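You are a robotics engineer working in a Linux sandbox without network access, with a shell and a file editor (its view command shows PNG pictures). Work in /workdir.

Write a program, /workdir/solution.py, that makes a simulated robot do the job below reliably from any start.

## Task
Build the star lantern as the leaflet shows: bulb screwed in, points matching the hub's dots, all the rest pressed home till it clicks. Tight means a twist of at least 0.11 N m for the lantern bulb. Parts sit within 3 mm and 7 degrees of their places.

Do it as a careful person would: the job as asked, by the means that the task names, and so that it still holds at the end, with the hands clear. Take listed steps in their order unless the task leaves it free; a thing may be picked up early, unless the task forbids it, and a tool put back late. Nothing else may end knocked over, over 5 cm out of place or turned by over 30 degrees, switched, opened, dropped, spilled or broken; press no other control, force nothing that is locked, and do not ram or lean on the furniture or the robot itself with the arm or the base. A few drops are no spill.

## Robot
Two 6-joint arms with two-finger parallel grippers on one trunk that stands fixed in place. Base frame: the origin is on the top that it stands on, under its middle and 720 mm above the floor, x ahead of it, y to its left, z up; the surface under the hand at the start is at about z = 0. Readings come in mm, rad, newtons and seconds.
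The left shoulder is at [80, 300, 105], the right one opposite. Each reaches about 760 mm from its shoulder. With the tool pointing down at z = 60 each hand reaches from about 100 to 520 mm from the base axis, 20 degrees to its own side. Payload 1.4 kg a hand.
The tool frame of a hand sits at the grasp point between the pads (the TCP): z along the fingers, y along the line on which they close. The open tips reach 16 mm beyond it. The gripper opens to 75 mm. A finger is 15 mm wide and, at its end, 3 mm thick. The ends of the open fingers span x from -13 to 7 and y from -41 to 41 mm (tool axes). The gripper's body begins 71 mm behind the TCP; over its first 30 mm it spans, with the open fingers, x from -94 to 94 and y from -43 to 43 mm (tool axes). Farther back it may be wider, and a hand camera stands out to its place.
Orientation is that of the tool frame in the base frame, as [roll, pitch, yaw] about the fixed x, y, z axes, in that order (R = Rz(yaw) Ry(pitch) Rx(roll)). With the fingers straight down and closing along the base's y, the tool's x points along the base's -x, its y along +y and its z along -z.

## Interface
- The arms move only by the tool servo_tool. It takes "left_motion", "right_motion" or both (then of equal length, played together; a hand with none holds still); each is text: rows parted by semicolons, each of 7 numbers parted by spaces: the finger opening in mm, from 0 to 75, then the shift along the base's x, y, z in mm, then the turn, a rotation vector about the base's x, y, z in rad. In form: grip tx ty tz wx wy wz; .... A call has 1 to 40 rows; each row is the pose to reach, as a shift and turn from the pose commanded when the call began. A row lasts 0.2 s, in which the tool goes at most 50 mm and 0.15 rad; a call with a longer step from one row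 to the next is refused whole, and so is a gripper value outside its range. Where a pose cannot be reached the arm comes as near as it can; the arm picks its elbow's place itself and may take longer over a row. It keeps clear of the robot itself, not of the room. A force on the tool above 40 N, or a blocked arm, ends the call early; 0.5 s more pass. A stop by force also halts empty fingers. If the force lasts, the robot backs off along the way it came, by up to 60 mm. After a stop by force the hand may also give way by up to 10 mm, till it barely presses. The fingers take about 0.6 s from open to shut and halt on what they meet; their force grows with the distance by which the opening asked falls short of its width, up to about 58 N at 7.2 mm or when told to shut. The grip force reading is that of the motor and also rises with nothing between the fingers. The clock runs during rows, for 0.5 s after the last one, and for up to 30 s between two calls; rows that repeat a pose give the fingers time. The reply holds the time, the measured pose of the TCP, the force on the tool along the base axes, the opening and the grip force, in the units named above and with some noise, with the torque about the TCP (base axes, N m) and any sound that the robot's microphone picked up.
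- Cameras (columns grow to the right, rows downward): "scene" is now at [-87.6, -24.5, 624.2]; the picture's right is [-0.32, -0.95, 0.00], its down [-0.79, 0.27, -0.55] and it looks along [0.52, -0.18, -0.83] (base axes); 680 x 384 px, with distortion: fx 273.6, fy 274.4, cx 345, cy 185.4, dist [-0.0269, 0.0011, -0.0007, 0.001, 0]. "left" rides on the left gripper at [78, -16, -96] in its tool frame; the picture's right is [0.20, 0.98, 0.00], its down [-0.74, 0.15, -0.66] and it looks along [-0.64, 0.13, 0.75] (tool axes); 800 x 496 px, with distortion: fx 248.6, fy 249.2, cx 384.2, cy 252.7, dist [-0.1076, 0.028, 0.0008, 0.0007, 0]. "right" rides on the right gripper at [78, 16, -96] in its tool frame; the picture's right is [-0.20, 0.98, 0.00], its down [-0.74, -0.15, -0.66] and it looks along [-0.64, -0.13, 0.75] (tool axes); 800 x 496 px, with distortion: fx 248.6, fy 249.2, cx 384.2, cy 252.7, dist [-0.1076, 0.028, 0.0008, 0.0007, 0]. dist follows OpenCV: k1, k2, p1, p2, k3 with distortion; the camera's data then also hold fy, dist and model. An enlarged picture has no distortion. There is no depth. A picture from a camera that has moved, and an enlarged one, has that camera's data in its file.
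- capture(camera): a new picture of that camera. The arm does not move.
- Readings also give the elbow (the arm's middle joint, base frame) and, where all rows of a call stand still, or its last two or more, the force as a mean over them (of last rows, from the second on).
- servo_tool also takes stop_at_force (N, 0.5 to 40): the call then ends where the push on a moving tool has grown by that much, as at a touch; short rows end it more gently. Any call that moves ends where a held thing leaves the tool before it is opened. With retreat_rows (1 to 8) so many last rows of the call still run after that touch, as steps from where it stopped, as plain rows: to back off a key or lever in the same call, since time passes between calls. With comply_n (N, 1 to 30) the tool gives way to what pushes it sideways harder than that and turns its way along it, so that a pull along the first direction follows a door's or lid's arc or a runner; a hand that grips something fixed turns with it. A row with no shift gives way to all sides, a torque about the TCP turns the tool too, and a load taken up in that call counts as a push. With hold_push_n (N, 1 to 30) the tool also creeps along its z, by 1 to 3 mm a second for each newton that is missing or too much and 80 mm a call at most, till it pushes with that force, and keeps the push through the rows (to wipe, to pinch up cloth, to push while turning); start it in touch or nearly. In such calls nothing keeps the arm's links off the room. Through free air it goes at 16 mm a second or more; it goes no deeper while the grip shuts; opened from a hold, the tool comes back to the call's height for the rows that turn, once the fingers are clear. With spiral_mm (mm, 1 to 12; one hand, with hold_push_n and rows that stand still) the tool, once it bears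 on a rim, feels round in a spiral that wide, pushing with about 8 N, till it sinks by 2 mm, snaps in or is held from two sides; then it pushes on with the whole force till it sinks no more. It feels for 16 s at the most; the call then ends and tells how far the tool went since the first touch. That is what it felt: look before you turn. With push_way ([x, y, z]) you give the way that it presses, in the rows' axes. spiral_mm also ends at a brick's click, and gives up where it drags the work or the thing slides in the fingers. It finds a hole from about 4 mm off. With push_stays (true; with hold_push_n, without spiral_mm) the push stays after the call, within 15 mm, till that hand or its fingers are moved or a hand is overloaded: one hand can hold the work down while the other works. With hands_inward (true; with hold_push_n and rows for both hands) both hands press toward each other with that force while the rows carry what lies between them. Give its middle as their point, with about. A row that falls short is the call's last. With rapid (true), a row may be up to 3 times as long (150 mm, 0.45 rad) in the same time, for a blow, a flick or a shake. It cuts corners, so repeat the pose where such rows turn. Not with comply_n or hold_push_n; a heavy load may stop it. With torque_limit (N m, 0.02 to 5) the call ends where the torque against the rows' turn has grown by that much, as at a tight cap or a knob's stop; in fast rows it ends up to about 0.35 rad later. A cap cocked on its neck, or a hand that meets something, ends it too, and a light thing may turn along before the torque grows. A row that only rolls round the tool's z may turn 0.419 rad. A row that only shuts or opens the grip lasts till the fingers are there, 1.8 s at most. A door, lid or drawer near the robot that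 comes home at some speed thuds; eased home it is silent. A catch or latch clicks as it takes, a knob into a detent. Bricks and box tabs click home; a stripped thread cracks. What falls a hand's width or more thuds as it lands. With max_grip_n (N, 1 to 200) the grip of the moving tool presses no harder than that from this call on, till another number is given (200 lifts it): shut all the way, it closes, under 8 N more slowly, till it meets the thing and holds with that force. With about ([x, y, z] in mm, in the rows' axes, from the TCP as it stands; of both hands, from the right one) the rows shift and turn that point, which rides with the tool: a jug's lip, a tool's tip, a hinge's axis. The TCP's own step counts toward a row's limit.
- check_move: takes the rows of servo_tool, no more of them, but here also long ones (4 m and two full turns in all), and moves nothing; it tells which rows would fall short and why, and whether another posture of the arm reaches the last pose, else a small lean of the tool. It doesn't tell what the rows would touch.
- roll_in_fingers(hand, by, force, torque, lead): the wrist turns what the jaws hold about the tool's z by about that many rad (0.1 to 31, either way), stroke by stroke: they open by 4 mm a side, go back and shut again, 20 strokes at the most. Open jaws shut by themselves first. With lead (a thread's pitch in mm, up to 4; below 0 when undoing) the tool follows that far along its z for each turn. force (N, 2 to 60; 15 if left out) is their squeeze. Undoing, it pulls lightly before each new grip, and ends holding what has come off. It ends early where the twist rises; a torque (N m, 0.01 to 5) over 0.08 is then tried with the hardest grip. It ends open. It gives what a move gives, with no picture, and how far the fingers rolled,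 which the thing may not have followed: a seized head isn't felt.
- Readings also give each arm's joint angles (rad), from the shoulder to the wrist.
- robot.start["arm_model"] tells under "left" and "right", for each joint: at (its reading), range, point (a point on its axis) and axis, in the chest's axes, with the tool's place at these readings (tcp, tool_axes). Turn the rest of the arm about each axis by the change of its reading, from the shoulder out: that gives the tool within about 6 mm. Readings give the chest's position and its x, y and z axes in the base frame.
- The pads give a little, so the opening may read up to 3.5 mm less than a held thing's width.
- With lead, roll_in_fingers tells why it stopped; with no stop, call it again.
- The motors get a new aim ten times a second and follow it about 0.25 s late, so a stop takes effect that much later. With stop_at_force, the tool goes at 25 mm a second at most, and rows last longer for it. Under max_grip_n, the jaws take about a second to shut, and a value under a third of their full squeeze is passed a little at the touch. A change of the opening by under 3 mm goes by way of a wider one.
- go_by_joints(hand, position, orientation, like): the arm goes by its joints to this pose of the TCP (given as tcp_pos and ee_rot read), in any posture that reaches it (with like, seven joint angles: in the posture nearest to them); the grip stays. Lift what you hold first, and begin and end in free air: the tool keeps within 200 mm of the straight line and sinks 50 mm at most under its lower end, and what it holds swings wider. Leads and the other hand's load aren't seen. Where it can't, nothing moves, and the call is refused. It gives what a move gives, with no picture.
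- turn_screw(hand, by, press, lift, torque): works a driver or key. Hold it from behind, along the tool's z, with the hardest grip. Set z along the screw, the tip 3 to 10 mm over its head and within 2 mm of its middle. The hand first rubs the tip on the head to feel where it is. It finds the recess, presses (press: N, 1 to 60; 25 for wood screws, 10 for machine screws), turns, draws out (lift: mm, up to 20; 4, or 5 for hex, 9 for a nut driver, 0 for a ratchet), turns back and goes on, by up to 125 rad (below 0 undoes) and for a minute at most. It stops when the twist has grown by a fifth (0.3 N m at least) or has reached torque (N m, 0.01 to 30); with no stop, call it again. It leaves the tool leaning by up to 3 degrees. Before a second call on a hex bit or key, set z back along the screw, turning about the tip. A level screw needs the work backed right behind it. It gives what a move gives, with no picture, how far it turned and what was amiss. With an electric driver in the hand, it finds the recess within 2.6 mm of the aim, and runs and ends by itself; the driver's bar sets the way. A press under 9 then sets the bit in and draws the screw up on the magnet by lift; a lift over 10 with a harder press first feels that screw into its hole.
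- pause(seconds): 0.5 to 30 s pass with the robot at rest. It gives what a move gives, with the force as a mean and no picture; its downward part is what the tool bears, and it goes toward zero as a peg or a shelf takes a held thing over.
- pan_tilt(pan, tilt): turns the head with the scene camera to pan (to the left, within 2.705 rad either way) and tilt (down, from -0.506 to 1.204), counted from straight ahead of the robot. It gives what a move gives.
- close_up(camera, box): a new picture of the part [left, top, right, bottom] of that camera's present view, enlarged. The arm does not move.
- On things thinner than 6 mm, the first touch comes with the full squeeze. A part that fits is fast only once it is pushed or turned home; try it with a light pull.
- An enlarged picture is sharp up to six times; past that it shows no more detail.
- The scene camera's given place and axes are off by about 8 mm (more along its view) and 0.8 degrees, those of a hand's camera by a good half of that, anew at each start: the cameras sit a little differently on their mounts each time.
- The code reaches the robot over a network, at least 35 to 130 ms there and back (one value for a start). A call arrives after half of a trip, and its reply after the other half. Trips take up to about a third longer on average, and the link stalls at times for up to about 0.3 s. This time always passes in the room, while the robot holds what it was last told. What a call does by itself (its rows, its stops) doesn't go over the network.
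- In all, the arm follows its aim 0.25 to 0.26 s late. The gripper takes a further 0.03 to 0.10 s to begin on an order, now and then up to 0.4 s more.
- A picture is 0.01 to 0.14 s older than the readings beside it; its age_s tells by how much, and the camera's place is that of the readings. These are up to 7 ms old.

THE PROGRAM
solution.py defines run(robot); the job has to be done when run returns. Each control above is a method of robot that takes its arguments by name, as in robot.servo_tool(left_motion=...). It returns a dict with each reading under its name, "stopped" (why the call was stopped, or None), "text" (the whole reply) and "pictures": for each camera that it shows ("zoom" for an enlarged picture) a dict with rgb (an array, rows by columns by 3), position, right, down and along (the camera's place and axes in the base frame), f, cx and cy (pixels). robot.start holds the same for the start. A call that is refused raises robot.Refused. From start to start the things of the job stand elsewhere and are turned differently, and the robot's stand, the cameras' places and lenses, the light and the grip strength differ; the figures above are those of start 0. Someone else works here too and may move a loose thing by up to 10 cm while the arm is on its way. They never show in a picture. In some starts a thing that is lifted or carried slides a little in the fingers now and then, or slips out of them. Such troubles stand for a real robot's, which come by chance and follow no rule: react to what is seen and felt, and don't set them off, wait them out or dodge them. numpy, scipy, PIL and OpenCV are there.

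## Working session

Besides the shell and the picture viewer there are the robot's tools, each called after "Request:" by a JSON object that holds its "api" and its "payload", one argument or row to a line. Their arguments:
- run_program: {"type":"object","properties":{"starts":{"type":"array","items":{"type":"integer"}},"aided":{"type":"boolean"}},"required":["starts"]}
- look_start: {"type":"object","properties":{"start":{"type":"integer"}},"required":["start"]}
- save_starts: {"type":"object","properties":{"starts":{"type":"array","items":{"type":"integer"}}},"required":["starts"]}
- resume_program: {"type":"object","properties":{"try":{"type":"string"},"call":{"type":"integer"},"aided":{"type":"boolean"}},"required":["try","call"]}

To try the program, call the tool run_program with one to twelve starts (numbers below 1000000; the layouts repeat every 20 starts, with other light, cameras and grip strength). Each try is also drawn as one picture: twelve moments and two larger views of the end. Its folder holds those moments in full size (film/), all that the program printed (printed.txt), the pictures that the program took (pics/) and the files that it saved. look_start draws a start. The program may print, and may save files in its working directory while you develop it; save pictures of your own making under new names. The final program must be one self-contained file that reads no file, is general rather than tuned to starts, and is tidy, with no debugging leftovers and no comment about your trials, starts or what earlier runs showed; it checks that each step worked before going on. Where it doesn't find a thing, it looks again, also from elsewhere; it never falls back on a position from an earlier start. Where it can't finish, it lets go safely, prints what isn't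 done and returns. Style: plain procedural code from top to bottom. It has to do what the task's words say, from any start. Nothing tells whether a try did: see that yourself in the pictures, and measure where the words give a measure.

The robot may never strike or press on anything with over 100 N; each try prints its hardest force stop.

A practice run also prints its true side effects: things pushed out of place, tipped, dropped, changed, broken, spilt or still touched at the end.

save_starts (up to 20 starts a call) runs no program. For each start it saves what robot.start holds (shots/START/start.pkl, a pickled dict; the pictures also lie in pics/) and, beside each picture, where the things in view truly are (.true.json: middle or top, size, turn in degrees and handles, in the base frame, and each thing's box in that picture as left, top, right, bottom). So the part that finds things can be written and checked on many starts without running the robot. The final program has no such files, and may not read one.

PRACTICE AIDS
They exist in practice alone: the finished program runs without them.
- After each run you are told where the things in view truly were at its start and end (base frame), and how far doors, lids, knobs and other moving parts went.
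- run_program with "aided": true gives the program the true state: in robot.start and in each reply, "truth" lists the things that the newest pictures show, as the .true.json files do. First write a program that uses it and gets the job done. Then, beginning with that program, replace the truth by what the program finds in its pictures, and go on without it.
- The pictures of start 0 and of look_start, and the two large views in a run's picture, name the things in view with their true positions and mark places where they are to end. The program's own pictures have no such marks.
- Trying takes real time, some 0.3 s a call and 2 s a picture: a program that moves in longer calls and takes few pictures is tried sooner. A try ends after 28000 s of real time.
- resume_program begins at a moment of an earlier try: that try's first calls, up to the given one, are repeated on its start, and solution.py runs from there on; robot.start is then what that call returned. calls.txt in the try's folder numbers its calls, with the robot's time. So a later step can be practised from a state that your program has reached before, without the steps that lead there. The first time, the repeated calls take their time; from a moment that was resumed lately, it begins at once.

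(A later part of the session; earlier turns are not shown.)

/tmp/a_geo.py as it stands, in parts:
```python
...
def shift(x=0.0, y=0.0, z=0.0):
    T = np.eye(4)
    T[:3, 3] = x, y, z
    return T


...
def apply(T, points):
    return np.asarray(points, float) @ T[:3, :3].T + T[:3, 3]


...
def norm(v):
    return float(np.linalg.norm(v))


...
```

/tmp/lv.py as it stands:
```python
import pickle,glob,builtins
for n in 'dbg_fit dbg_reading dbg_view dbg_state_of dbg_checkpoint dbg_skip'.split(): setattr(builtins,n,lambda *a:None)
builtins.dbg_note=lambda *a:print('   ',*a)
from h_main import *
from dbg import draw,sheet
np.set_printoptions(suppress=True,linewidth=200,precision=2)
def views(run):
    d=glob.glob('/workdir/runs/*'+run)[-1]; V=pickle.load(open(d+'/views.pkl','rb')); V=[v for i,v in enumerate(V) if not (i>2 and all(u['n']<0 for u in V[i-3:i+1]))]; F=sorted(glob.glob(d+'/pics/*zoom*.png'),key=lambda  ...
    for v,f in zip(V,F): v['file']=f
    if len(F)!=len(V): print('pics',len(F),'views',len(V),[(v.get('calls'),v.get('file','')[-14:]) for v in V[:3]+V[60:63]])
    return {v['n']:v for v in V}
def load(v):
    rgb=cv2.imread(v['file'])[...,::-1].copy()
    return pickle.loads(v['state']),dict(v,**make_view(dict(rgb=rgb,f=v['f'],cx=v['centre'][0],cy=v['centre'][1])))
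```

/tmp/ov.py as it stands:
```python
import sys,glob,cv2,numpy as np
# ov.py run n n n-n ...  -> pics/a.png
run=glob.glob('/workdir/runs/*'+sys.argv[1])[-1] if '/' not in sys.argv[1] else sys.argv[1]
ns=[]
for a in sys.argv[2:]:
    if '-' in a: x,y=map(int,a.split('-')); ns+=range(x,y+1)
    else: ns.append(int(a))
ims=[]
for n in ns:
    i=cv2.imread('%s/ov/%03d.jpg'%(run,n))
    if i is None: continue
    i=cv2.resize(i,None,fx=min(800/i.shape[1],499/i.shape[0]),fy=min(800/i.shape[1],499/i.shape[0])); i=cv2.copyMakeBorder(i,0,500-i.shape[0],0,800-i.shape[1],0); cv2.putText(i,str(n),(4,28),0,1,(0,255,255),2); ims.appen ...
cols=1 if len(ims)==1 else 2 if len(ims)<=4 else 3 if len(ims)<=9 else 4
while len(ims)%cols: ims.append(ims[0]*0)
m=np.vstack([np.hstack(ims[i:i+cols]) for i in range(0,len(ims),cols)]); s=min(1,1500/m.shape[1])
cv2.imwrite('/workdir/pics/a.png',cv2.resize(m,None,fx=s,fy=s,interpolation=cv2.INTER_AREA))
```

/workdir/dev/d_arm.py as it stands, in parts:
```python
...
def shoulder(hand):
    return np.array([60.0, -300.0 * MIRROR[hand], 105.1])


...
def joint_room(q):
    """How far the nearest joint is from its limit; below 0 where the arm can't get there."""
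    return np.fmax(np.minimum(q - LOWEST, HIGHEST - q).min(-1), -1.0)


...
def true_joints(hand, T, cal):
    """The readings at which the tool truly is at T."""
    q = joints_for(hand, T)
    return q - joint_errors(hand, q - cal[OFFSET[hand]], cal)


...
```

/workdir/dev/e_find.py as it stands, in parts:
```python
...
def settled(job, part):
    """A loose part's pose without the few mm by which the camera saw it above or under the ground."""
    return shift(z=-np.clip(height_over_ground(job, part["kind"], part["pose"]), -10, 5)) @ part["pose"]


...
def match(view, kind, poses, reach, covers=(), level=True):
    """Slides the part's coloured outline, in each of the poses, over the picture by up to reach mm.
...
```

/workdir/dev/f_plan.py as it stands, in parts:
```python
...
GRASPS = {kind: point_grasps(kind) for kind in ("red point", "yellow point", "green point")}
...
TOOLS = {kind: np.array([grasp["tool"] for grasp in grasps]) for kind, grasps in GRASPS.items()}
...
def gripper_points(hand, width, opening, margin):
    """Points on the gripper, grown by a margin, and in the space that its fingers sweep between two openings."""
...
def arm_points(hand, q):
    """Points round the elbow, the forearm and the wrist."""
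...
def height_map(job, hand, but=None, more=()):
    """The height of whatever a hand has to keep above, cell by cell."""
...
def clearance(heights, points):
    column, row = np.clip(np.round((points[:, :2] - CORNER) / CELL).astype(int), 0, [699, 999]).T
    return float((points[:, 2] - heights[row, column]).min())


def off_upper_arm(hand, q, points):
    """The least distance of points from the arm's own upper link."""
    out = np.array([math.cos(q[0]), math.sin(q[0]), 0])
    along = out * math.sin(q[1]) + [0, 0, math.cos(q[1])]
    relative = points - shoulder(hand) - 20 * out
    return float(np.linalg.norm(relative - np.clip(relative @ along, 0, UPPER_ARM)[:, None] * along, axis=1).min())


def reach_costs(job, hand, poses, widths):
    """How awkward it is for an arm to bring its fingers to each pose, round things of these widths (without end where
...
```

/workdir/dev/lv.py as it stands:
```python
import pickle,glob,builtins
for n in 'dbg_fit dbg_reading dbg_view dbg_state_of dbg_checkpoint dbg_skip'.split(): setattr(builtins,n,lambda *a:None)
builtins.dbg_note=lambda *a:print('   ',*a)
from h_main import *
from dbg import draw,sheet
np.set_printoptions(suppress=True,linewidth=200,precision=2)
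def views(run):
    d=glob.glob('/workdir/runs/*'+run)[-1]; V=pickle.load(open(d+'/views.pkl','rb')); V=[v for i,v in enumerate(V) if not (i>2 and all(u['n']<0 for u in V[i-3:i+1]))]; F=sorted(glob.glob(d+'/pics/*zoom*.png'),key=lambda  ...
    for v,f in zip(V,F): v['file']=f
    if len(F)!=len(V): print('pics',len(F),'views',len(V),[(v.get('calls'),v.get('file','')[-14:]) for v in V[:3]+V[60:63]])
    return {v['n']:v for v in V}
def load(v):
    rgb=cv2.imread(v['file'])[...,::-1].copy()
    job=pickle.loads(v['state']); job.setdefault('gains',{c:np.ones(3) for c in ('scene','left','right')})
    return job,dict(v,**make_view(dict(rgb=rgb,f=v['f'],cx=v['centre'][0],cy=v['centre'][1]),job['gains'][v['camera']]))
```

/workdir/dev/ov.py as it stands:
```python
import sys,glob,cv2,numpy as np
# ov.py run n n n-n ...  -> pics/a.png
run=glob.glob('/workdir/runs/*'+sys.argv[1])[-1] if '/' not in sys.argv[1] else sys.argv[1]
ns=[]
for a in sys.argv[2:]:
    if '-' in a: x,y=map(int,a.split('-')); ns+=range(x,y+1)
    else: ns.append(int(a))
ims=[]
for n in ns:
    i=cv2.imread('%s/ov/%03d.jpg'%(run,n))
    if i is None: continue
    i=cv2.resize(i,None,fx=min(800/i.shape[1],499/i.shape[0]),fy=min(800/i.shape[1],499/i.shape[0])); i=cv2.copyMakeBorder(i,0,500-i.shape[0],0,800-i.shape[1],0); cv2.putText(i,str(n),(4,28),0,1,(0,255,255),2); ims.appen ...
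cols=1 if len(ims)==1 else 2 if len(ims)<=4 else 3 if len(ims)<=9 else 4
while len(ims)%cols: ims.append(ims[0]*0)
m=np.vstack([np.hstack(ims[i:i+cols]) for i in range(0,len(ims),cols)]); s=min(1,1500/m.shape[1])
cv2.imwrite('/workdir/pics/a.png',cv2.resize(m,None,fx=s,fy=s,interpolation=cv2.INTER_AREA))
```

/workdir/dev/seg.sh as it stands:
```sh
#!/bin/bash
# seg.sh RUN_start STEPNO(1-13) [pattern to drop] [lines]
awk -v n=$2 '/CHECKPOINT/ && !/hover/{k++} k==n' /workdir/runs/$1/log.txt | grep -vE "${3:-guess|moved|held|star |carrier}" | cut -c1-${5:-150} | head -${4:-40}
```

View /workdir/pics/a.png

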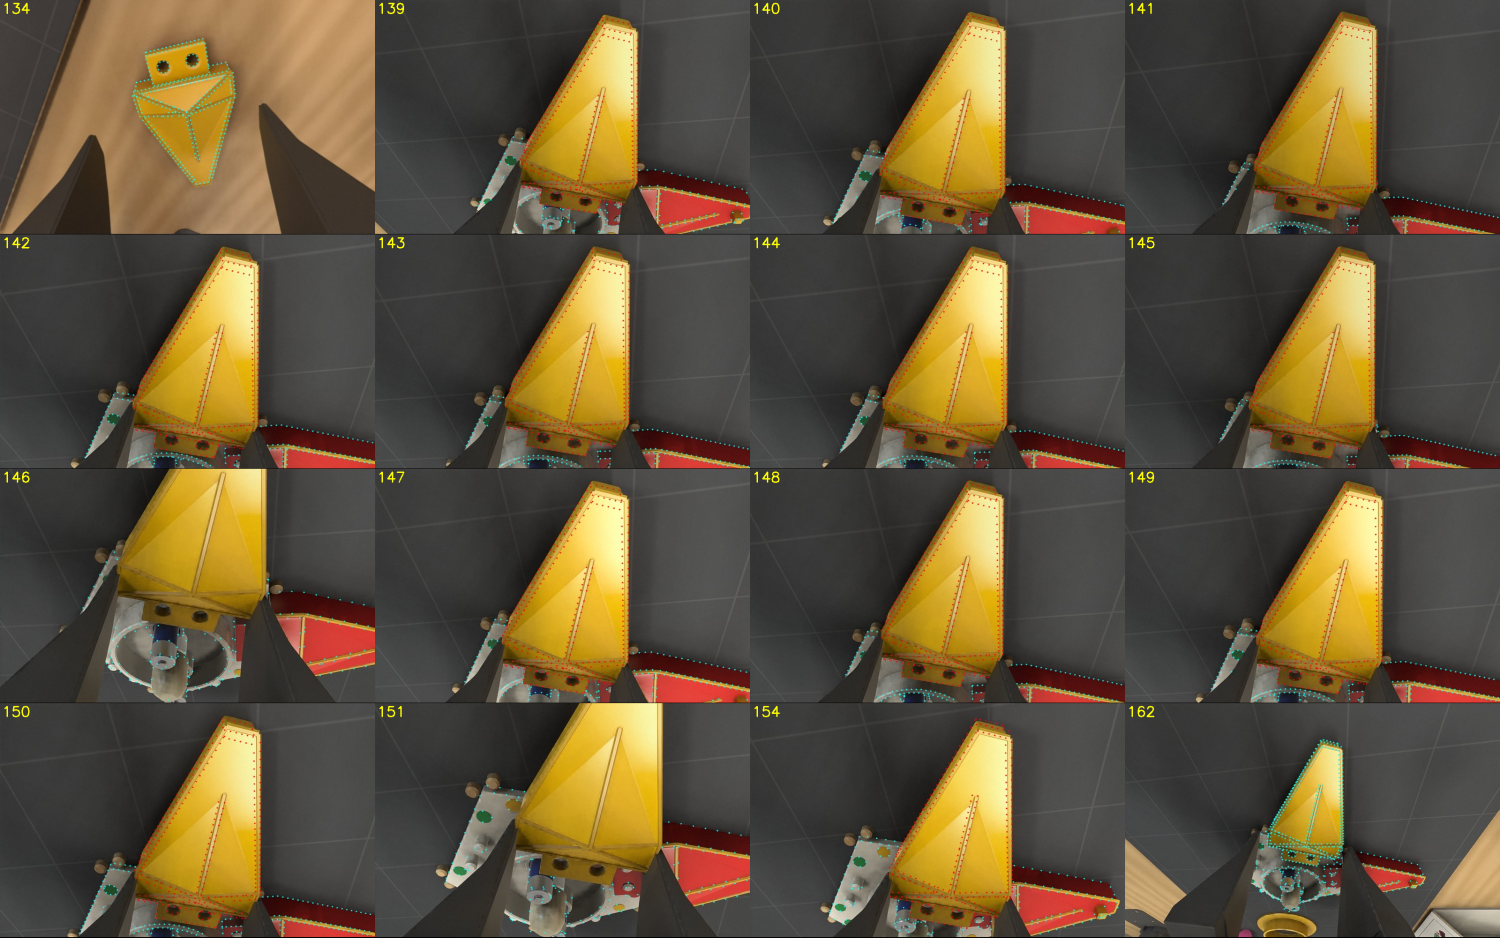

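```bash
cd /workdir/dev; ./seg.sh 030_start100 5 'guess|moved|star|carrier' 70 120 | grep held | head -4; for s in 100 114 228 247; do echo == $s; grep -B7 -A3 LOST /workdir/runs/030_start$s/log.txt | grep -v guess | cut -c1-220; done
```

```text
[376 495s p138] held yellow point 0.41 [-0.2 -0.1  3.1] [ -1.4 -16.2  -0.7]
[379 499s p139] held yellow point 0.35 [ 0. -0. -0.] [ 0. -0.  0.]
[381 500s p140] held yellow point 0.34 [ 0. -0. -0.] [ 0.  0. -0.]
[385 504s p141] held yellow point 0.35 [ 0.  0. -0.] [-0.  0. -0.]
== 100
[324 424s p120] approach 0 quality 0.70 off [-0.4 -0.5  1.8]
[326 425s p120] moved, off by [-1.3 -0.6  0.5] [-0.2  0.2  0.1]
[327 425s p121] approach 0 quality 0.70 off [-0.7 -0.6  0.4]
[328 427s p121] gripped red point 54.0 28.3
[330 428s p122] held red point 0.61 [-0.1 -0.  -1.2] [ 4.9 -0.4 -0.4]
[331 428s p122] TEXT stopped in row 7 (right hand): the held thing left the tool; the commanded pose is now the measured one stopped in row 7 (right hand): the held thing left the tool; the commanded pose is now the meas
[331 432s p122] no way right [0.40554101 0.72271146 1.06605712 1.26279053 1.45477903 0.46010241] False
[331 432s p122] LOST red point 20.0
[332 433s p122] CHECKPOINT hover red point real 1254
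== 114
[639 844s p223]   >> loop felt in [ 8.1 -5.8 24.5] [-2.2  0.3 -0.3]
[642 847s p224] LIFT [-0.7  0.1  3.5] [0.36, 0.58, 0.59] [0.7 0.1 3.8]
[645 853s p225] held loop 0.43 [2.3 0.7 9. ] [ 0.1 26.9 -0.4]
[645 853s p225] star 0.25 [ 6.9 -1.4 -3.4] [-0.7 -0.1  0. ]
[645 853s p225] carrier 0.01 [-0.  0. -0.]
[649 859s p225] moved, off by [-0.5 -1.1 -1.1] [-0.   0.1 -0. ]
[650 860s p225] higher 4.0 0.0
[650 860s p225] LOST loop 0.0
[656 867s p227] PLAN loop left (13.7, 0, 0, 0) 0 6.6 True [448. 163.  25.] [0. 0. 1.]
--
[732 950s p251] star 0.49 [-2.4  1.6 -1.5] [ 0.1  0.3 -0.1]
[732 950s p251] carrier 0.52 [ 0.   0.  -1.9]
[732 950s p251]   >> loop felt in [ 0.9 -0.  -3. ] [-0.7  0.1  1.4]
[733 952s p251]   >> loop press 3 clicks 0 [ 1.8 -1.1 -3.8] [-0.3 -0.3  0.4]
[734 953s p251]   >> loop press 8 clicks 0 [ 1.9 -0.7 -5. ] [-0.4 -0.3  0.2]
[738 958s p251] moved, off by [ 0.6 -0.4  3.1] [-0.  -0.2  0.1]
[739 959s p251] higher 1.5 0.7
[739 959s p251] LOST loop 0.7
[745 965s p253] NO PLAN loop [(array([477., 163.,  16.]), array([ 0.12, -0.02,  0.99]))]
== 228
[240 315s p87] seen from above red point [-0.2 -1.5 -0.1] [0.1 0.2 0.2] 0.2719264769082899 1.5
[241 316s p87] moved, off by [ 1.1 -0.3  1.2] [ 0.1 -0.1 -0. ]
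[242 316s p88] approach 24 quality 0.78 off [-0.6  0.2  1.2]
[245 319s p88] moved, off by [2.  1.1 0.3] [ 0.6 -0.3 -0. ]
[246 319s p89] approach 0 quality 0.73 off [-0.8  2.5 -0.1]
[247 321s p89] gripped red point 53.3 28.1
[248 321s p89] TEXT stopped in row 4 (right hand): the held thing left the tool; the commanded pose is now the measured one stopped in row 4 (right hand): the held thing left the tool; the commanded pose is now the measu
[248 323s p89] LOST red point 23.4
[256 335s p92] PLAN red point right (54, 0, 0, 0) -6 2.3 True [ 337. -201.    9.] [0. 0. 1.]
== 247
[526 779s p178] SWAY
[528 781s p179] approach 14 quality 0.60 off [-0.9  0.3  0.8]
[530 783s p179] moved, off by [-0.6 -0.1  1.5] [ 0.2 -0.  -0.1]
[531 783s p179] SWAY
[533 784s p180] approach 0 quality 0.57 off [-0.2  0.2  1.2]
[534 786s p180] gripped tassel 13.2 29.7
[535 786s p180] TEXT stopped in row 4 (right hand): the held thing left the tool; the commanded pose is now the measured one stopped in row 4 (right hand): the held thing left the tool; the commanded pose is now the meas
[535 788s p180] LOST tassel 0.3
[536 789s p180] PLAN tassel right (22.4, 60, 180, 0) 0 17.3 False [ 402. -327.   18.] [ 0.1 -0.9  0.5]
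```

```bash
cd /workdir/dev; grep -h -A8 LOST /workdir/runs/030_start100/log.txt | grep -v guess | cut -c1-150 | tail -7; ./seg.sh 030_start114 13 'guess|moved|carrier' 120 150; python3 ov.py 030_start114 212-229
```

```text
[331 432s p122] LOST red point 20.0
[332 433s p122] CHECKPOINT hover red point real 1254
[337 439s p124] PLAN red point right (54, 0, 0, -24) 0 11.5 True [ 420. -104.    9.] [0. 0. 1.]
[339 444s p125] seen from above red point [ 1.1 -2.2 -0.9] [-0.5 -0.8 -0. ] 1.0959728564903108 0
[340 445s p125] moved, off by [ 0.2 -1.   1.2] [ 0.2  0.1 -0.1]
[616 814s p215] CHECKPOINT loop real 2410
[616 814s p215] PLAN loop left (13.7, 0, 0, -15) -8 4.2 True [448. 163.  25.] [0. 0. 1.]
[619 822s p216] seen from above loop [-0.9 -2.8  0. ] [-0.5  0.3 -0.9] 0.9574177529578938 1.5
[623 825s p217] approach 12 quality 0.61 off [-0.9 -0.9 -3.4]
[626 827s p218] approach 0 quality 0.55 off [ 1.8  0.9 -0.4]
[627 829s p218] gripped loop 13.3 27.4
[629 830s p219] held loop 0.56 [ 0.6  0.1 -0.8] [-3.8 -0.4  1.2]
[631 833s p220] held loop 0.58 [ 0. -0.  0.] [-0.  0.  0.]
[631 833s p220] star 0.57 [-0.   4.9 -2.4] [-0.3  0.1  0.2]
[631 833s p220] CHECKPOINT hover loop real 2452
[633 835s p221] held loop 0.51 [-0. -0. -0.] [-0. -0. -0.]
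[633 835s p221] star 0.62 [-0.8 -2.1  0.6] [ 0.3  0.  -0.1]
[637 839s p222] held loop 0.69 [-12.7  -2.6 -13.2] [ 0.1 16.4 -2. ]
[637 839s p222] star 0.64 [-1.6 -2.5 -0.9] [ 0.2  0.2 -0.1]
[637 839s p222]   >> loop touch [-1.4 -7.1 17.6] [7.6 7.9 1.7] [ 0.68  0.73 -0.  ] 12
[639 844s p223] held loop 0.47 [-6.2  0.5 -2.1] [ 0.7  3.2 -0.6]
[639 844s p223] star 0.50 [-0.8 -0.7 -1.4] [ 0.2  0.3 -0.1]
[639 844s p223]   >> loop felt in [ 8.1 -5.8 24.5] [-2.2  0.3 -0.3]
[642 847s p224] LIFT [-0.7  0.1  3.5] [0.36, 0.58, 0.59] [0.7 0.1 3.8]
[645 853s p225] held loop 0.43 [2.3 0.7 9. ] [ 0.1 26.9 -0.4]
[645 853s p225] star 0.25 [ 6.9 -1.4 -3.4] [-0.7 -0.1  0. ]
[650 860s p225] higher 4.0 0.0
[650 860s p225] LOST loop 0.0
[656 867s p227] PLAN loop left (13.7, 0, 0, 0) 0 6.6 True [448. 163.  25.] [0. 0. 1.]
[658 872s p228] seen from above loop [-4.3  3.  -0. ] [ 0.1 -0.6  5.6] 0.3692944175216851 1.5
[662 874s p229] approach 12 quality 0.44 off [ 0.9 -0.9 -4.9]
[664 876s p230] approach 0 quality 0.44 off [ 2.7  1.  -0.1]
[666 877s p231] approach 0 quality 0.45 off [-3.4  1.5 -0.3]
[669 879s p232] approach 0 quality 0.52 off [-3.4 -0.9 -0.4]
[670 880s p232] gripped loop 12.9 29.8
[672 882s p233] held loop 0.54 [1.5 0.  4.6] [ -1.6 -10.6  -1. ]
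[672 882s p233] no way left [-0.33583007  0.96075316  0.73171444  1.54256647  1.51221206  0.31079446] True
[672 882s p233] no way left [-0.33583007  0.96075316  0.73171444  1.54256647  1.51221206  0.31079446] True
[672 882s p233] CHECKPOINT hover loop real 2584
[680 891s p234] PLAN loop left (13.7, 0, 0, 0) 0 13.3 True [448. 163.  25.] [0. 0. 1.]
[682 893s p235] seen from above loop [-0.7 -0.5 -0.1] [-0.6 -1.2 -0.2] 0.37842673657931686 1.5
[685 896s p236] approach 12 quality 0.52 off [-2.  -1.3 -3. ]
[688 898s p237] approach 0 quality 0.51 off [-0.6  0.7  0.7]
[689 899s p237] gripped loop 12.9 26.0
[691 900s p238] held loop 0.46 [-0.   0.2 -0.9] [ 0.2  1.5 -0.5]
[692 904s p238] late [ 0.002 -0.029 -0.007  0.004  0.     0.003]
[694 904s p239] held loop 0.41 [ 0. -0. -0.] [-0.  0. -0.]
[694 904s p239] star 0.48 [-0.7  1.8 -3.7] [-0.3  0.3 -0.4]
[694 904s p239] CHECKPOINT hover loop real 2644
[696 906s p240] held loop 0.42 [ 0. -0.  0.] [0. 0. 0.]
[696 906s p240] star 0.57 [0.1 0.1 0.5] [ 0.3 -0.1 -0.1]
[700 909s p241] held loop 0.47 [ 0. -0. -0.] [ 0. -0. -0.]
[700 909s p241] star 0.49 [-0.9  0.1 -2.4] [-0.5  0.6  0. ]
[700 909s p241]   >> loop touch [-0.4  0.1  1.6] [ 9.5 -9.1  0.5] [ 0.69  0.73 -0.01] 12
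[702 914s p242] held loop 0.48 [ 0. -0. -0.] [ 0. -0. -0.]
[702 914s p242] star 0.52 [-0.9  1.9 -1.1] [0.1 0.2 0.5]
[702 914s p242]   >> loop felt in [ 0.8  0.5 -1.3] [-0.3 -0.5 -0.5]
[704 918s p243] held loop 0.46 [-0. -0. -0.] [0. 0. 0.]
[704 918s p243] star 0.57 [-0.4  2.9 -1. ] [-0.2 -0.2  0.4]
[704 918s p243]   >> loop wiggled [ 0.6  0.1 -0.7] [ 0.2 -0.2 -0. ]
[706 920s p244] held loop 0.50 [-0. -0. -0.] [-0.  0. -0.]
[706 920s p244] star 0.45 [-0.3  7.8 -0.5] [-0.2 -0.   2.1]
[708 922s p245] held loop 0.46 [-0. -0. -0.] [-0. -0. -0.]
[708 922s p245] star 0.39 [-1.4 -0.3 -1.2] [-0.4  0.3  0.1]
[708 922s p245] socket [0.6 0.7] [ 0.6 -0.2]
[710 924s p246] held loop 0.46 [-0. -0. -0.] [-0. -0.  0.]
[710 924s p246] star 0.44 [-0.4  3.8 -0.9] [-0.2  0.2  0.5]
[711 925s p246]   >> loop press 3 clicks 0 [-0.6 -1.9 -2.2] [-0.3 -0.4  0.3]
[712 926s p246]   >> loop press 8 clicks 0 [-0.3  0.8 -3.1] [-0.1 -0.   0.3]
[716 932s p246] higher 2.0 12.9
[717 933s p246]   >> loop press 4 clicks 0 [-0.3 -1.6 -4. ] [-0.1 -0.2 -0.2]
[718 934s p246]   >> loop press 9 clicks 0 [-0.1  0.2 -5.2] [-0.2 -0.2  0. ]
[719 936s p246]   >> loop press 15 clicks 0 [-0.6 -1.1 -6.4] [-0.1  0.2 -0.4]
[722 938s p247] LIFT [-0.7  0.1  4.2] [0.77, 0.77, 0.76] [-1.7 -1.2  1. ]
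[724 939s p248] LIFT [-0.4 -0.   8.8] [0.75, 0.75, 0.75] [-0.8 -1.2  1.2]
[727 942s p249] held loop 0.58 [-0.1  0.3  0.9] [-0.7 -5.7 -0. ]
[727 942s p249] star 0.51 [0.5 3.2 1.2] [-0.1 -0.4  0.4]
[730 946s p250] held loop 0.61 [ 0. -0.  0.] [-0.  0. -0.]
[730 946s p250] star 0.48 [-0.5  3.7 -1.2] [0.  0.4 0.7]
[730 946s p250]   >> loop touch [ 0.5  0.7 -1.4] [-8.2 -9.3 -0.5] [ 0.73 -0.69 -0.  ] 12
[732 950s p251] held loop 0.58 [ 0. -0.  0.] [ 0. -0. -0.]
[732 950s p251] star 0.49 [-2.4  1.6 -1.5] [ 0.1  0.3 -0.1]
[732 950s p251]   >> loop felt in [ 0.9 -0.  -3. ] [-0.7  0.1  1.4]
[733 952s p251]   >> loop press 3 clicks 0 [ 1.8 -1.1 -3.8] [-0.3 -0.3  0.4]
[734 953s p251]   >> loop press 8 clicks 0 [ 1.9 -0.7 -5. ] [-0.4 -0.3  0.2]
[739 959s p251] higher 1.5 0.7
[739 959s p251] LOST loop 0.7
[745 965s p253] NO PLAN loop [(array([477., 163.,  16.]), array([ 0.12, -0.02,  0.99]))]
[747 970s p254] NO PLAN loop [(array([461., 162.,  29.]), array([ 0.05, -0.01,  1.  ]))]
[749 973s p255] NO PLAN loop [(array([463., 165.,  27.]), array([0.06, 0.03, 1.  ]))]
[749 973s p255] STEP loop False 160s
[750 977s p255] END real 2882
```

View /workdir/pics/a.png

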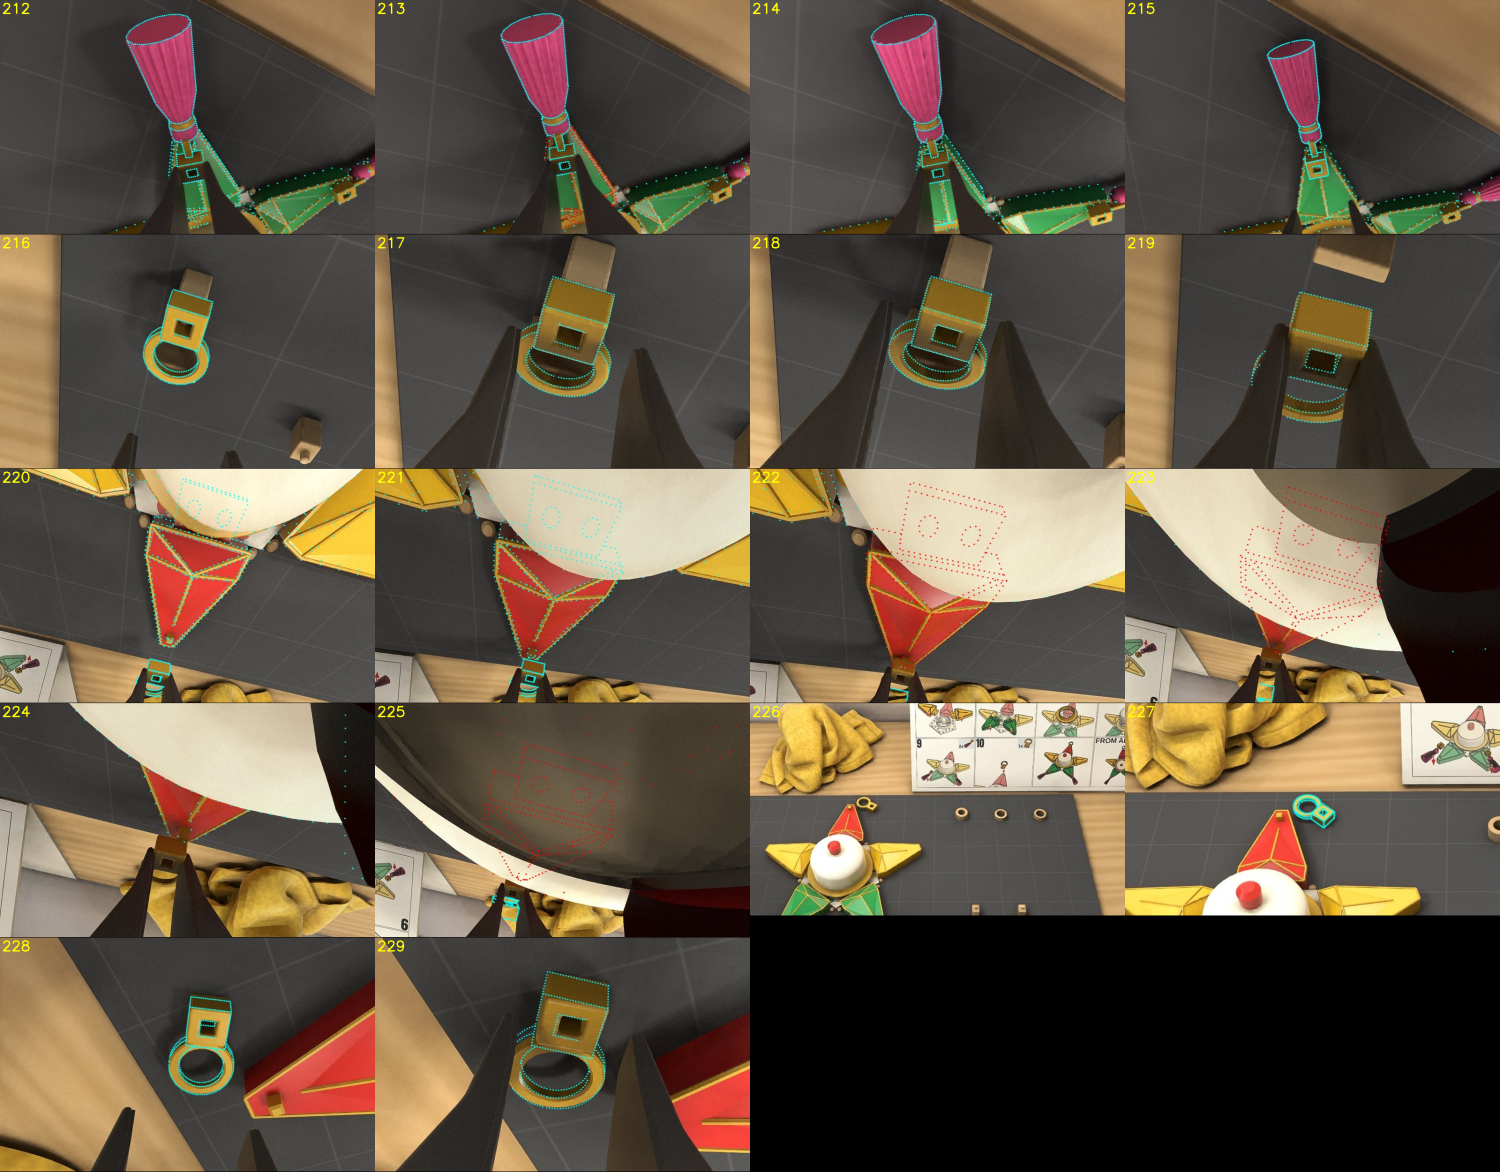

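```bash
cd /workdir/dev; ./seg.sh 030_start204 12 'guess|moved|carrier' 40 190; ./r <<'EOF'
import re,glob,numpy as np
np.set_printoptions(suppress=True,linewidth=200)
for f in sorted(glob.glob('/workdir/runs/0[23][036]_start*/log.txt')):
    prev=''
    for l in open(f):
        m=re.match(r'\[\d+ \d+s p(\d+)\] held (.*?) (\d\.\d\d) \[(.*?)\] \[(.*?)\]',l)
        if m:
            d=np.array(m[4].split(),float); a=np.array(m[5].split(),float)
            first='gripped' in prev
            if (np.linalg.norm(d)>4 or np.linalg.norm(a)>9) if first else (np.linalg.norm(d)>2 or np.linalg.norm(a)>5): print(f.split('/')[3],m[1],m[2],m[3],'FIRST' if first else '',d,a)
        if 'moved' not in l and 'SWAY' not in l: prev=l
EOF
```

```text
[477 665s p158] CHECKPOINT tassel real 1879
[477 665s p158] PLAN tassel right (13.7, 90, 0, 27) 0 12.8 True [ 242. -118.   25.] [0. 0. 1.]
[479 671s p159] seen from above tassel [-1.1 -2.8 -2.2] [-1.7  1.  -0.8] 3.5945762706326785 0
[482 674s p160] approach 12 quality 0.77 off [-1.4  0.4  1.6]
[486 676s p161] approach 0 quality 0.79 off [-0.7  0.7  1.9]
[491 681s p162] PLAN tassel right (13.7, 90, 0, 27) 0 19.4 True [ 242. -118.   25.] [0. 0. 1.]
[493 686s p163] seen from above tassel [-24.6   2.5  -5.5] [ -5.8 -50.6   1.8] inf 0
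[493 686s p163] NO PLAN tassel [(array([ 135., -282.,    9.]), array([0.11, 0.89, 0.44]))]
[493 686s p163] no way right None True
[493 686s p163] NO PLAN tassel [(array([ 135., -282.,    9.]), array([0.11, 0.89, 0.44]))]
[493 686s p163] no way right None True
[493 686s p163] NO PLAN tassel [(array([ 135., -282.,    9.]), array([0.11, 0.89, 0.44]))]
[493 686s p163] STEP tassel False 20s
020_start10 248 loop 0.79 FIRST [-5.2 -0.5 -0.9] [-0.2  0.9  0.9]
020_start15 90 battery 0.83 FIRST [-4.3  0.3 -1.5] [-0.  -1.2 -0.3]
020_start18 188 loop 0.51 FIRST [-1.7 -0.7 -4.6] [0.  0.4 0.6]
020_start21 121 yellow point 0.49  [-1.9  0.   2.6] [ 0.8 -1.8  0.5]
020_start28 80 bulb 0.70  [ 1.1 -0.1 -2. ] [-1.5 -0.1  0.1]
020_start28 94 battery 0.73  [-2.  -0.6  2.9] [-1.   5.4 -0. ]
020_start28 104 battery 0.66  [-1.4 -0.4  1.8] [-0.7  5.2 -0. ]
020_start28 163 green point 0.59  [-0.6 -0.1  5.2] [ 1.1 22.5 -0.4]
020_start36 75 battery 0.75 FIRST [-1.1 -0.3  0.6] [  0.6 -12.3  -1.2]
020_start36 200 loop 0.53 FIRST [-2.4 -0.2 -3.6] [0.6 0.2 0.8]
020_start9 100 battery 0.70  [ 1.2  0.4 -8.8] [ 0.7  0.6 -0.1]
020_start9 106 battery 0.73  [-0.5 -0.   0.6] [-0.5  5.2  0.1]
023_start14 60 bulb 0.79 FIRST [-2.5  0.   3.2] [-0.1 -0.1  0.4]
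023_start17 156 green point 0.67 FIRST [ 2.5 -0.2 -4.9] [-1.1  0.4 -0.5]
023_start17 174 dome 0.93 FIRST [-1.1  0.  -4.4] [-0.5  0.6 -0.5]
023_start21 92 yellow point 0.45 FIRST [ 3.9 -0.3 -1.9] [-0.   0.4  0. ]
023_start21 94 yellow point 0.48  [-0.   0.3  0.4] [-0.2  5.8 -0. ]
023_start21 109 yellow point 0.49  [ 1.7 -0.4 -2.3] [ 3.6 -0.8  0.2]
023_start26 88 battery 0.86 FIRST [-0.8 -0.  -4.3] [-0.1 -0.3 -0.1]
023_start40 48 bulb 0.68  [ 1.3 -0.1 -2. ] [1.4 4.3 0.1]
023_start43 162 tassel 0.53 FIRST [-7.6  0.6 -2.6] [-2.3 24.7  1. ]
023_start45 106 red point 0.47 FIRST [-2.6 -0.1  3.3] [-4.7  0.4  3.1]
023_start55 103 red point 0.62 FIRST [ 0.  -0.1 -5.5] [0.  0.2 0.3]
023_start62 118 ring 0.45  [-0.6  0.   5. ] [-0.2 -2.8  0.1]
023_start9 103 red point 0.67 FIRST [ 0.1 -0.2 -5.4] [-0.1  0.   0. ]
023_start9 137 green point 0.77 FIRST [ 1.2 -0.1 -3.9] [-0.  -0.2  0.8]
023_start9 146 green point 0.65 FIRST [ 1.1 -0.2 -6.9] [ 0.1 -0.1  0.6]
026_start102 59 battery 0.85 FIRST [ 0.1  0.  -4.6] [1.  0.1 0.1]
026_start102 121 green point 0.54 FIRST [ 1.1  0.3 -1.4] [ 9.1 -0.5  0.2]
026_start103 130 green point 0.79 FIRST [-0.9 -0.  -4.5] [-0.3 -0.1  0.4]
026_start105 84 battery 0.59  [0.6 0.  0.4] [ 0.4  7.6 -0.1]
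026_start105 85 battery 0.82  [ 0.5  0.  -0.9] [ 0.9 -6.3  0. ]
026_start105 183 tassel 0.54 FIRST [-6.  -1.3  7. ] [ 2.5 -5.4  1.8]
026_start106 141 yellow point 0.47  [ 0.9 -0.  -0.4] [-0.1  5.3  0.2]
026_start106 148 yellow point 0.43 FIRST [-3.4  0.1  4.9] [ 0.  -0.7  0.4]
026_start108 120 yellow point 0.52 FIRST [-3.3 -0.4  2.9] [ 1.4  5.3 -0.1]
026_start108 121 yellow point 0.49  [-1.2  0.1  2.7] [ 1.4 -2.8 -0.2]
026_start108 144 green point 0.73 FIRST [-1.9  0.   4.2] [ 1.1 26.7  0.6]
026_start110 103 yellow point 0.41  [1.5 0.2 1.4] [-0.2  4.5 -0.2]
026_start111 149 green point 0.70 FIRST [-2.6 -0.1  3.2] [ 0.7 -8.7 -1.4]
026_start114 57 bulb 0.87 FIRST [-2.6 -0.   4. ] [ 0.5  0.4 -0.5]
026_start114 62 bulb 0.57  [-0.4  0.1  0. ] [-1.  14.1  1.5]
026_start115 103 red point 0.60 FIRST [ 1.  -0.1 -4.1] [0.1 0.5 0.9]
030_start100 106 battery 0.73  [-0.3 -0.1  2.7] [ 0.6  1.1 -0.3]
030_start100 138 yellow point 0.41 FIRST [-0.2 -0.1  3.1] [ -1.4 -16.2  -0.7]
030_start100 152 yellow point 0.44  [ 1.4  0.  -0.2] [-1.2 -4.9  0.3]
030_start108 202 yellow point 0.50 FIRST [-3.4 -0.1  2.3] [ 1.1 -2.9  0.2]
030_start108 203 yellow point 0.54  [ 0.6  0.  -2.6] [-1.2  2.9 -0.3]
030_start114 68 bulb 0.87 FIRST [-1.6 -0.   3.7] [ 0.   0.9 -0.4]
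030_start114 151 green point 0.62 FIRST [ 1.3  0.3 -1.6] [8.9 0.5 4.1]
030_start114 222 loop 0.69  [-12.7  -2.6 -13.2] [ 0.1 16.4 -2. ]
030_start114 223 loop 0.47  [-6.2  0.5 -2.1] [ 0.7  3.2 -0.6]
030_start114 225 loop 0.43  [2.3 0.7 9. ] [ 0.1 26.9 -0.4]
030_start114 233 loop 0.54 FIRST [1.5 0.  4.6] [ -1.6 -10.6  -1. ]
030_start114 249 loop 0.58  [-0.1  0.3  0.9] [-0.7 -5.7 -0. ]
030_start208 137 green point 0.68 FIRST [ 0.9 -0.1 -4.6] [-0.1  0.3  0.4]
030_start208 173 tassel 0.61 FIRST [-2.2  0.7  1. ] [ 1.2 13.2 -0.9]
030_start209 102 red point 0.65 FIRST [ 0.  -0.1 -4.2] [-0.1  0.1 -0.1]
030_start209 136 green point 0.77 FIRST [ 0.7 -0.1 -4. ] [-0.1 -0.   0.4]
030_start209 146 green point 0.65 FIRST [-0.7 -0.1 -6.7] [ 0.  -0.2 -0.1]
030_start221 190 yellow point 0.46 FIRST [ 1.4 -0.3 -4.5] [-0.5 -0.5 -0.1]
030_start221 228 yellow point 0.47  [ 1.2 -0.2  0.1] [ 1.4 -5.  -0.8]
030_start221 255 green point 0.66 FIRST [ 0.5 -0.1 -4.2] [-0.2 -0.2  0.4]
030_start228 145 green point 0.71  [-0.5  0.1  3.5] [  0.5 -11.    0.3]
030_start228 183 tassel 0.62 FIRST [-1.7  0.6  3.8] [ 1.8 10.3 -0.7]
030_start228 193 tassel 0.62  [-0.4  0.2 -1.1] [-0.4  9.7  1.5]
030_start228 247 tassel 0.47  [ 0.4 -0.1  0.5] [-0.1  8.   0.3]
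030_start228 253 tassel 0.75  [-0.9  0.3  2.3] [-2.3  3.2  0.7]
030_start247 80 red point 0.71 FIRST [-2.8 -1.1  2.9] [-0.1 -0.1 -0.9]
030_start247 96 yellow point 0.45 FIRST [-2.9 -1.   2.6] [ 0.7  0.2 -0.5]
030_start247 105 yellow point 0.37 FIRST [-3.2 -1.3  6.6] [ 2.7  0.4 -2.3]
030_start247 197 tassel 0.74 FIRST [-1.5  0.1  3.9] [ -1.2 -16.5   0.5]
030_start248 60 bulb 0.79 FIRST [-0.5  0.  -4. ] [ 0.1 -0.3  0.1]
030_start248 111 yellow point 0.42 FIRST [-0.3 -0.2  5. ] [ 0.6 -2.8  0.2]
030_start248 112 yellow point 0.40  [ 0.7  0.2 -2.5] [ 1.   3.1 -1.5]
```

```bash
cd /workdir/dev; ./seg.sh 030_start204 12 'guess|carrier' 16 250; python3 ov.py 030_start204 159-163;cp /workdir/pics/a.png /workdir/pics/b.png; python3 ov.py 030_start100 135-139; python3 - <<'EOF'
import cv2,numpy as np
a=cv2.imread('/workdir/pics/a.png');b=cv2.imread('/workdir/pics/b.png');cv2.imwrite('/workdir/pics/a.png',np.vstack([b,a]))
EOF
```

```text
[477 665s p158] CHECKPOINT tassel real 1879
[477 665s p158] PLAN tassel right (13.7, 90, 0, 27) 0 12.8 True [ 242. -118.   25.] [0. 0. 1.]
[479 671s p159] seen from above tassel [-1.1 -2.8 -2.2] [-1.7  1.  -0.8] 3.5945762706326785 0
[481 674s p159] moved, off by [-0.1  0.3 -0.3] [ 0.1 -0.2 -0.1]
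[482 674s p160] approach 12 quality 0.77 off [-1.4  0.4  1.6]
[485 676s p160] moved, off by [-1.3 -0.1  1.5] [0.  0.5 0.1]
[486 676s p161] approach 0 quality 0.79 off [-0.7  0.7  1.9]
[489 680s p161] moved, off by [-1.3 -0.2 -0. ] [0.1 0.1 0.2]
[491 681s p162] PLAN tassel right (13.7, 90, 0, 27) 0 19.4 True [ 242. -118.   25.] [0. 0. 1.]
[493 686s p163] seen from above tassel [-24.6   2.5  -5.5] [ -5.8 -50.6   1.8] inf 0
[493 686s p163] NO PLAN tassel [(array([ 135., -282.,    9.]), array([0.11, 0.89, 0.44]))]
[493 686s p163] no way right None True
[493 686s p163] NO PLAN tassel [(array([ 135., -282.,    9.]), array([0.11, 0.89, 0.44]))]
[493 686s p163] no way right None True
[493 686s p163] NO PLAN tassel [(array([ 135., -282.,    9.]), array([0.11, 0.89, 0.44]))]
[493 686s p163] STEP tassel False 20s
```

View /workdir/pics/a.png

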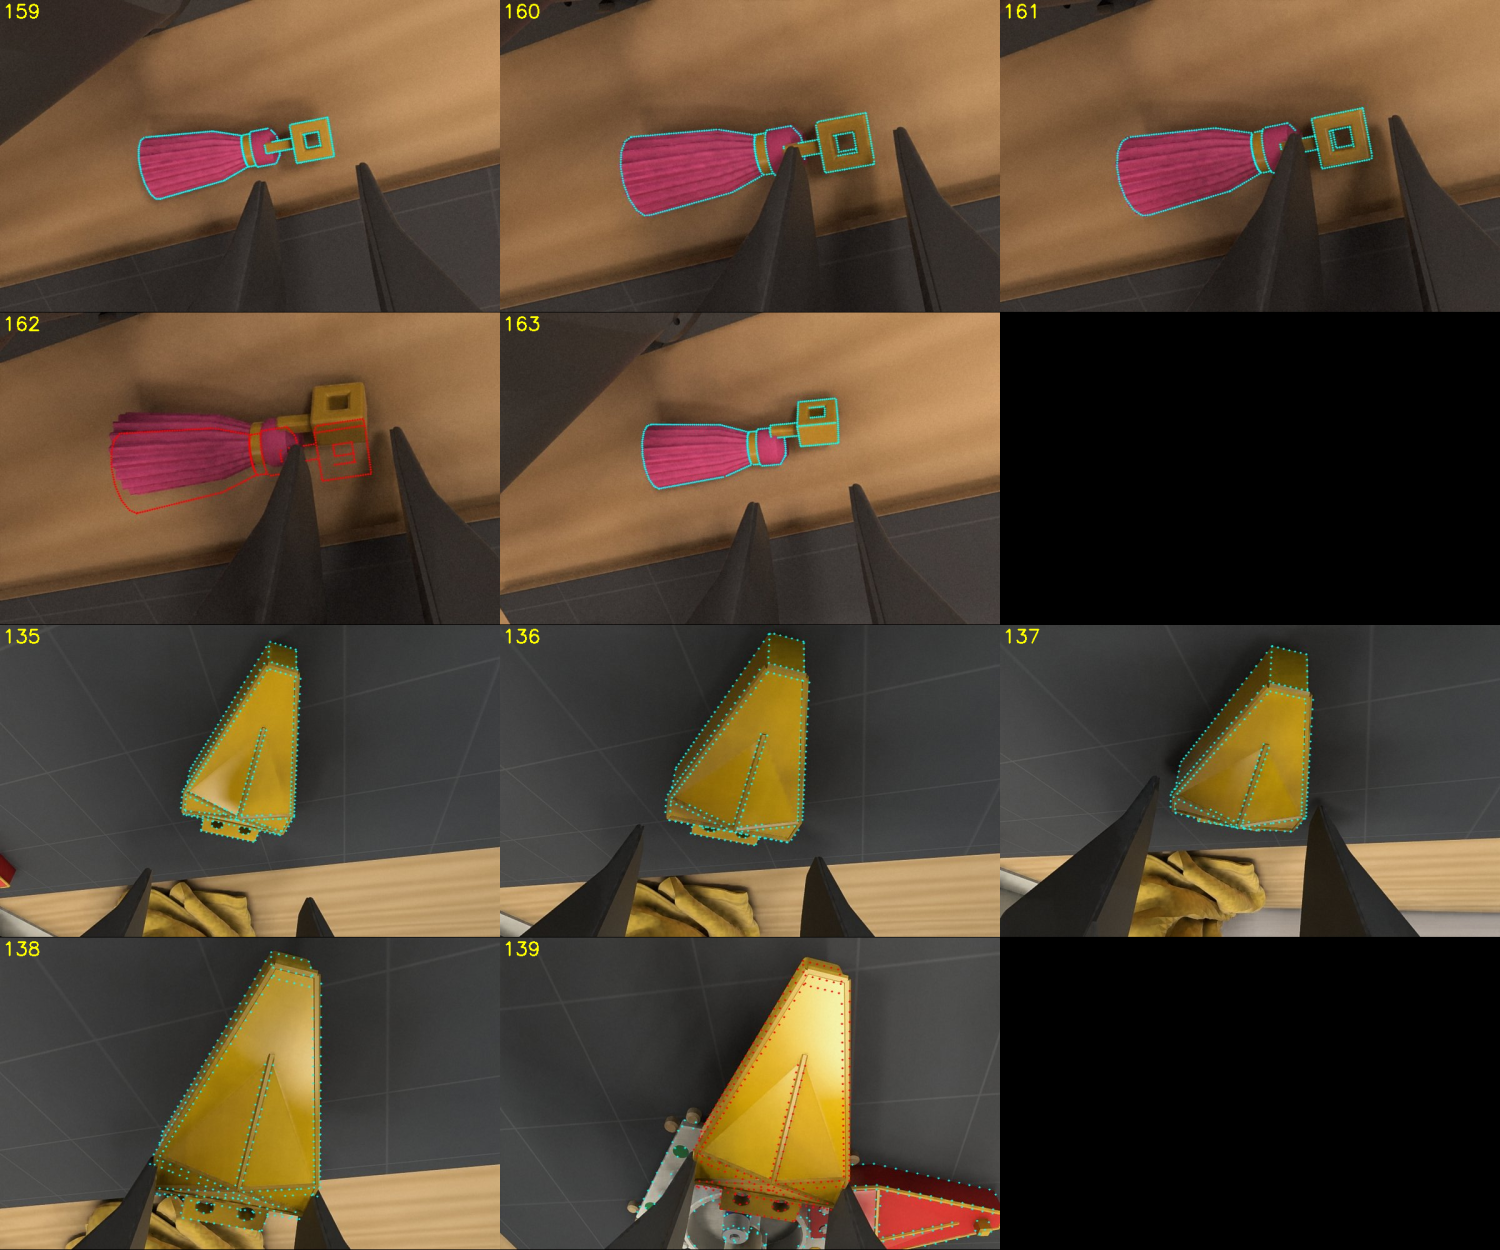

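```bash
cd /workdir/dev; ./r <<'EOF'
from lv import *
import f_plan
V=views('030_start204')
job=pickle.loads(V[164]['state'])
part=[p for p in job['parts'] if p['kind']=='tassel' and p['state']=='loose'][0]
pose=settled(job,part); print(pose)
hand='right'; G=GRASPS['tassel']; P=pose@TOOLS['tassel']
W=np.array([g['width'] for g in G])
costs,goals=reach_costs(job,hand,P,W)
lean=np.degrees(np.arccos(-P[:,2,2])); q=true_joints(hand,goals,job['cal']); room=np.minimum(joint_room(q),joint_room(true_joints(hand,shift(z=30)@goals,job['cal']))+.03)
off=np.linalg.norm(goals[:, :3] @ [-30, 0, -63, 1] - shoulder(hand) + 42 * np.array([1, 0, 1]), axis=1) - 177
H=height_map(job,hand,part)
for i in np.argsort(-np.minimum(room*100,off+8)-1000*(lean<75))[:14]:
    pts=apply(goals[i],gripper_points(hand,G[i]['width'],G[i]['width']+6,1))
    print(G[i]['key'],G[i]['lean'],'lean %.0f room %.2f off %.0f lift %.1f cost %.1f'%(lean[i],room[i],off[i],goals[i][2,3]-P[i][2,3],costs[i]),q[i],'clear %.0f upper %.0f arm %.0f'%(clearance(H,pts),off_upper_arm(hand,q[i],pts),clearance(H,arm_points(hand,q[i]))))
EOF
```

```text
[[  -0.19    0.46   -0.87  137.71]
 [  -0.97    0.01    0.22 -253.05]
 [   0.11    0.89    0.44    7.28]
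 [   0.      0.      0.      1.  ]]
(22.4, -105, 180, 0) 0 lean 42 room 0.11 off -4 lift 4.6 cost inf [ 0.18  0.15  2.38  1.31  1.38 -1.21] clear 1 upper 66 arm 77
(22.4, -105, 180, 25) 0 lean 51 room 0.11 off -5 lift 6.0 cost inf [ 0.52  0.35  2.34  1.33  1.53 -0.99] clear -21 upper 73 arm 44
(22.4, -120, 180, 0) 0 lean 57 room 0.02 off 7 lift 6.7 cost inf [ 0.11  0.41  2.27  1.42  1.35 -1.3 ] clear -3 upper 80 arm 45
(22.4, -120, 180, 25) 0 lean 63 room 0.02 off 4 lift 7.6 cost inf [ 0.44  0.55  2.24  1.44  1.48 -1.15] clear -31 upper 83 arm 18
(22.4, -120, 180, -25) 0 lean 57 room 0.01 off 5 lift 6.7 cost inf [-0.23  0.35  2.3   1.43  1.2  -1.49] clear 0 upper 76 arm 55
(22.4, -105, 180, -25) 0 lean 44 room 0.08 off -8 lift 5.1 cost inf [-0.22  0.07  2.41  1.35  1.21 -1.51] clear 0 upper 60 arm 88
(22.4, -120, 0, 0) 0 lean 57 room -0.01 off -2 lift 6.7 cost inf [-0.28  0.36  2.3   1.45  1.68  1.62] clear 0 upper 79 arm 55
(22.4, -105, 0, -25) 0 lean 51 room -0.02 off -7 lift 6.0 cost inf [0.13 0.17 2.37 1.45 1.83 1.9 ] clear -2 upper 70 arm 81
(22.4, -120, 180, -50) 0 lean 64 room -0.03 off -4 lift 7.7 cost inf [-0.6   0.38  2.33  1.46  1.07 -1.71] clear -0 upper 70 arm 47
(22.4, -135, 0, 25) 0 lean 71 room -0.04 off -7 lift 7.2 cost inf [-0.63  0.6   2.26  1.5   1.55  1.54] clear -11 upper 81 arm 20
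(22.4, -135, 180, -50) 0 lean 73 room -0.06 off 5 lift 7.9 cost inf [-0.58  0.6   2.25  1.52  1.07 -1.59] clear -15 upper 79 arm 13
(22.4, -105, 0, 0) 0 lean 42 room 0.07 off -14 lift 4.6 cost inf [-0.27  0.07  2.42  1.36  1.68  1.59] clear 1 upper 64 arm 87
(22.4, -120, 0, 25) 0 lean 57 room 0.04 off -15 lift 6.7 cost inf [-0.65  0.37  2.35  1.4   1.54  1.42] clear 0 upper 75 arm 43
(22.4, -135, 180, -25) 0 lean 71 room -0.07 off 15 lift 7.2 cost inf [-0.25  0.62  2.19  1.53  1.2  -1.47] clear -10 upper 82 arm 14
```

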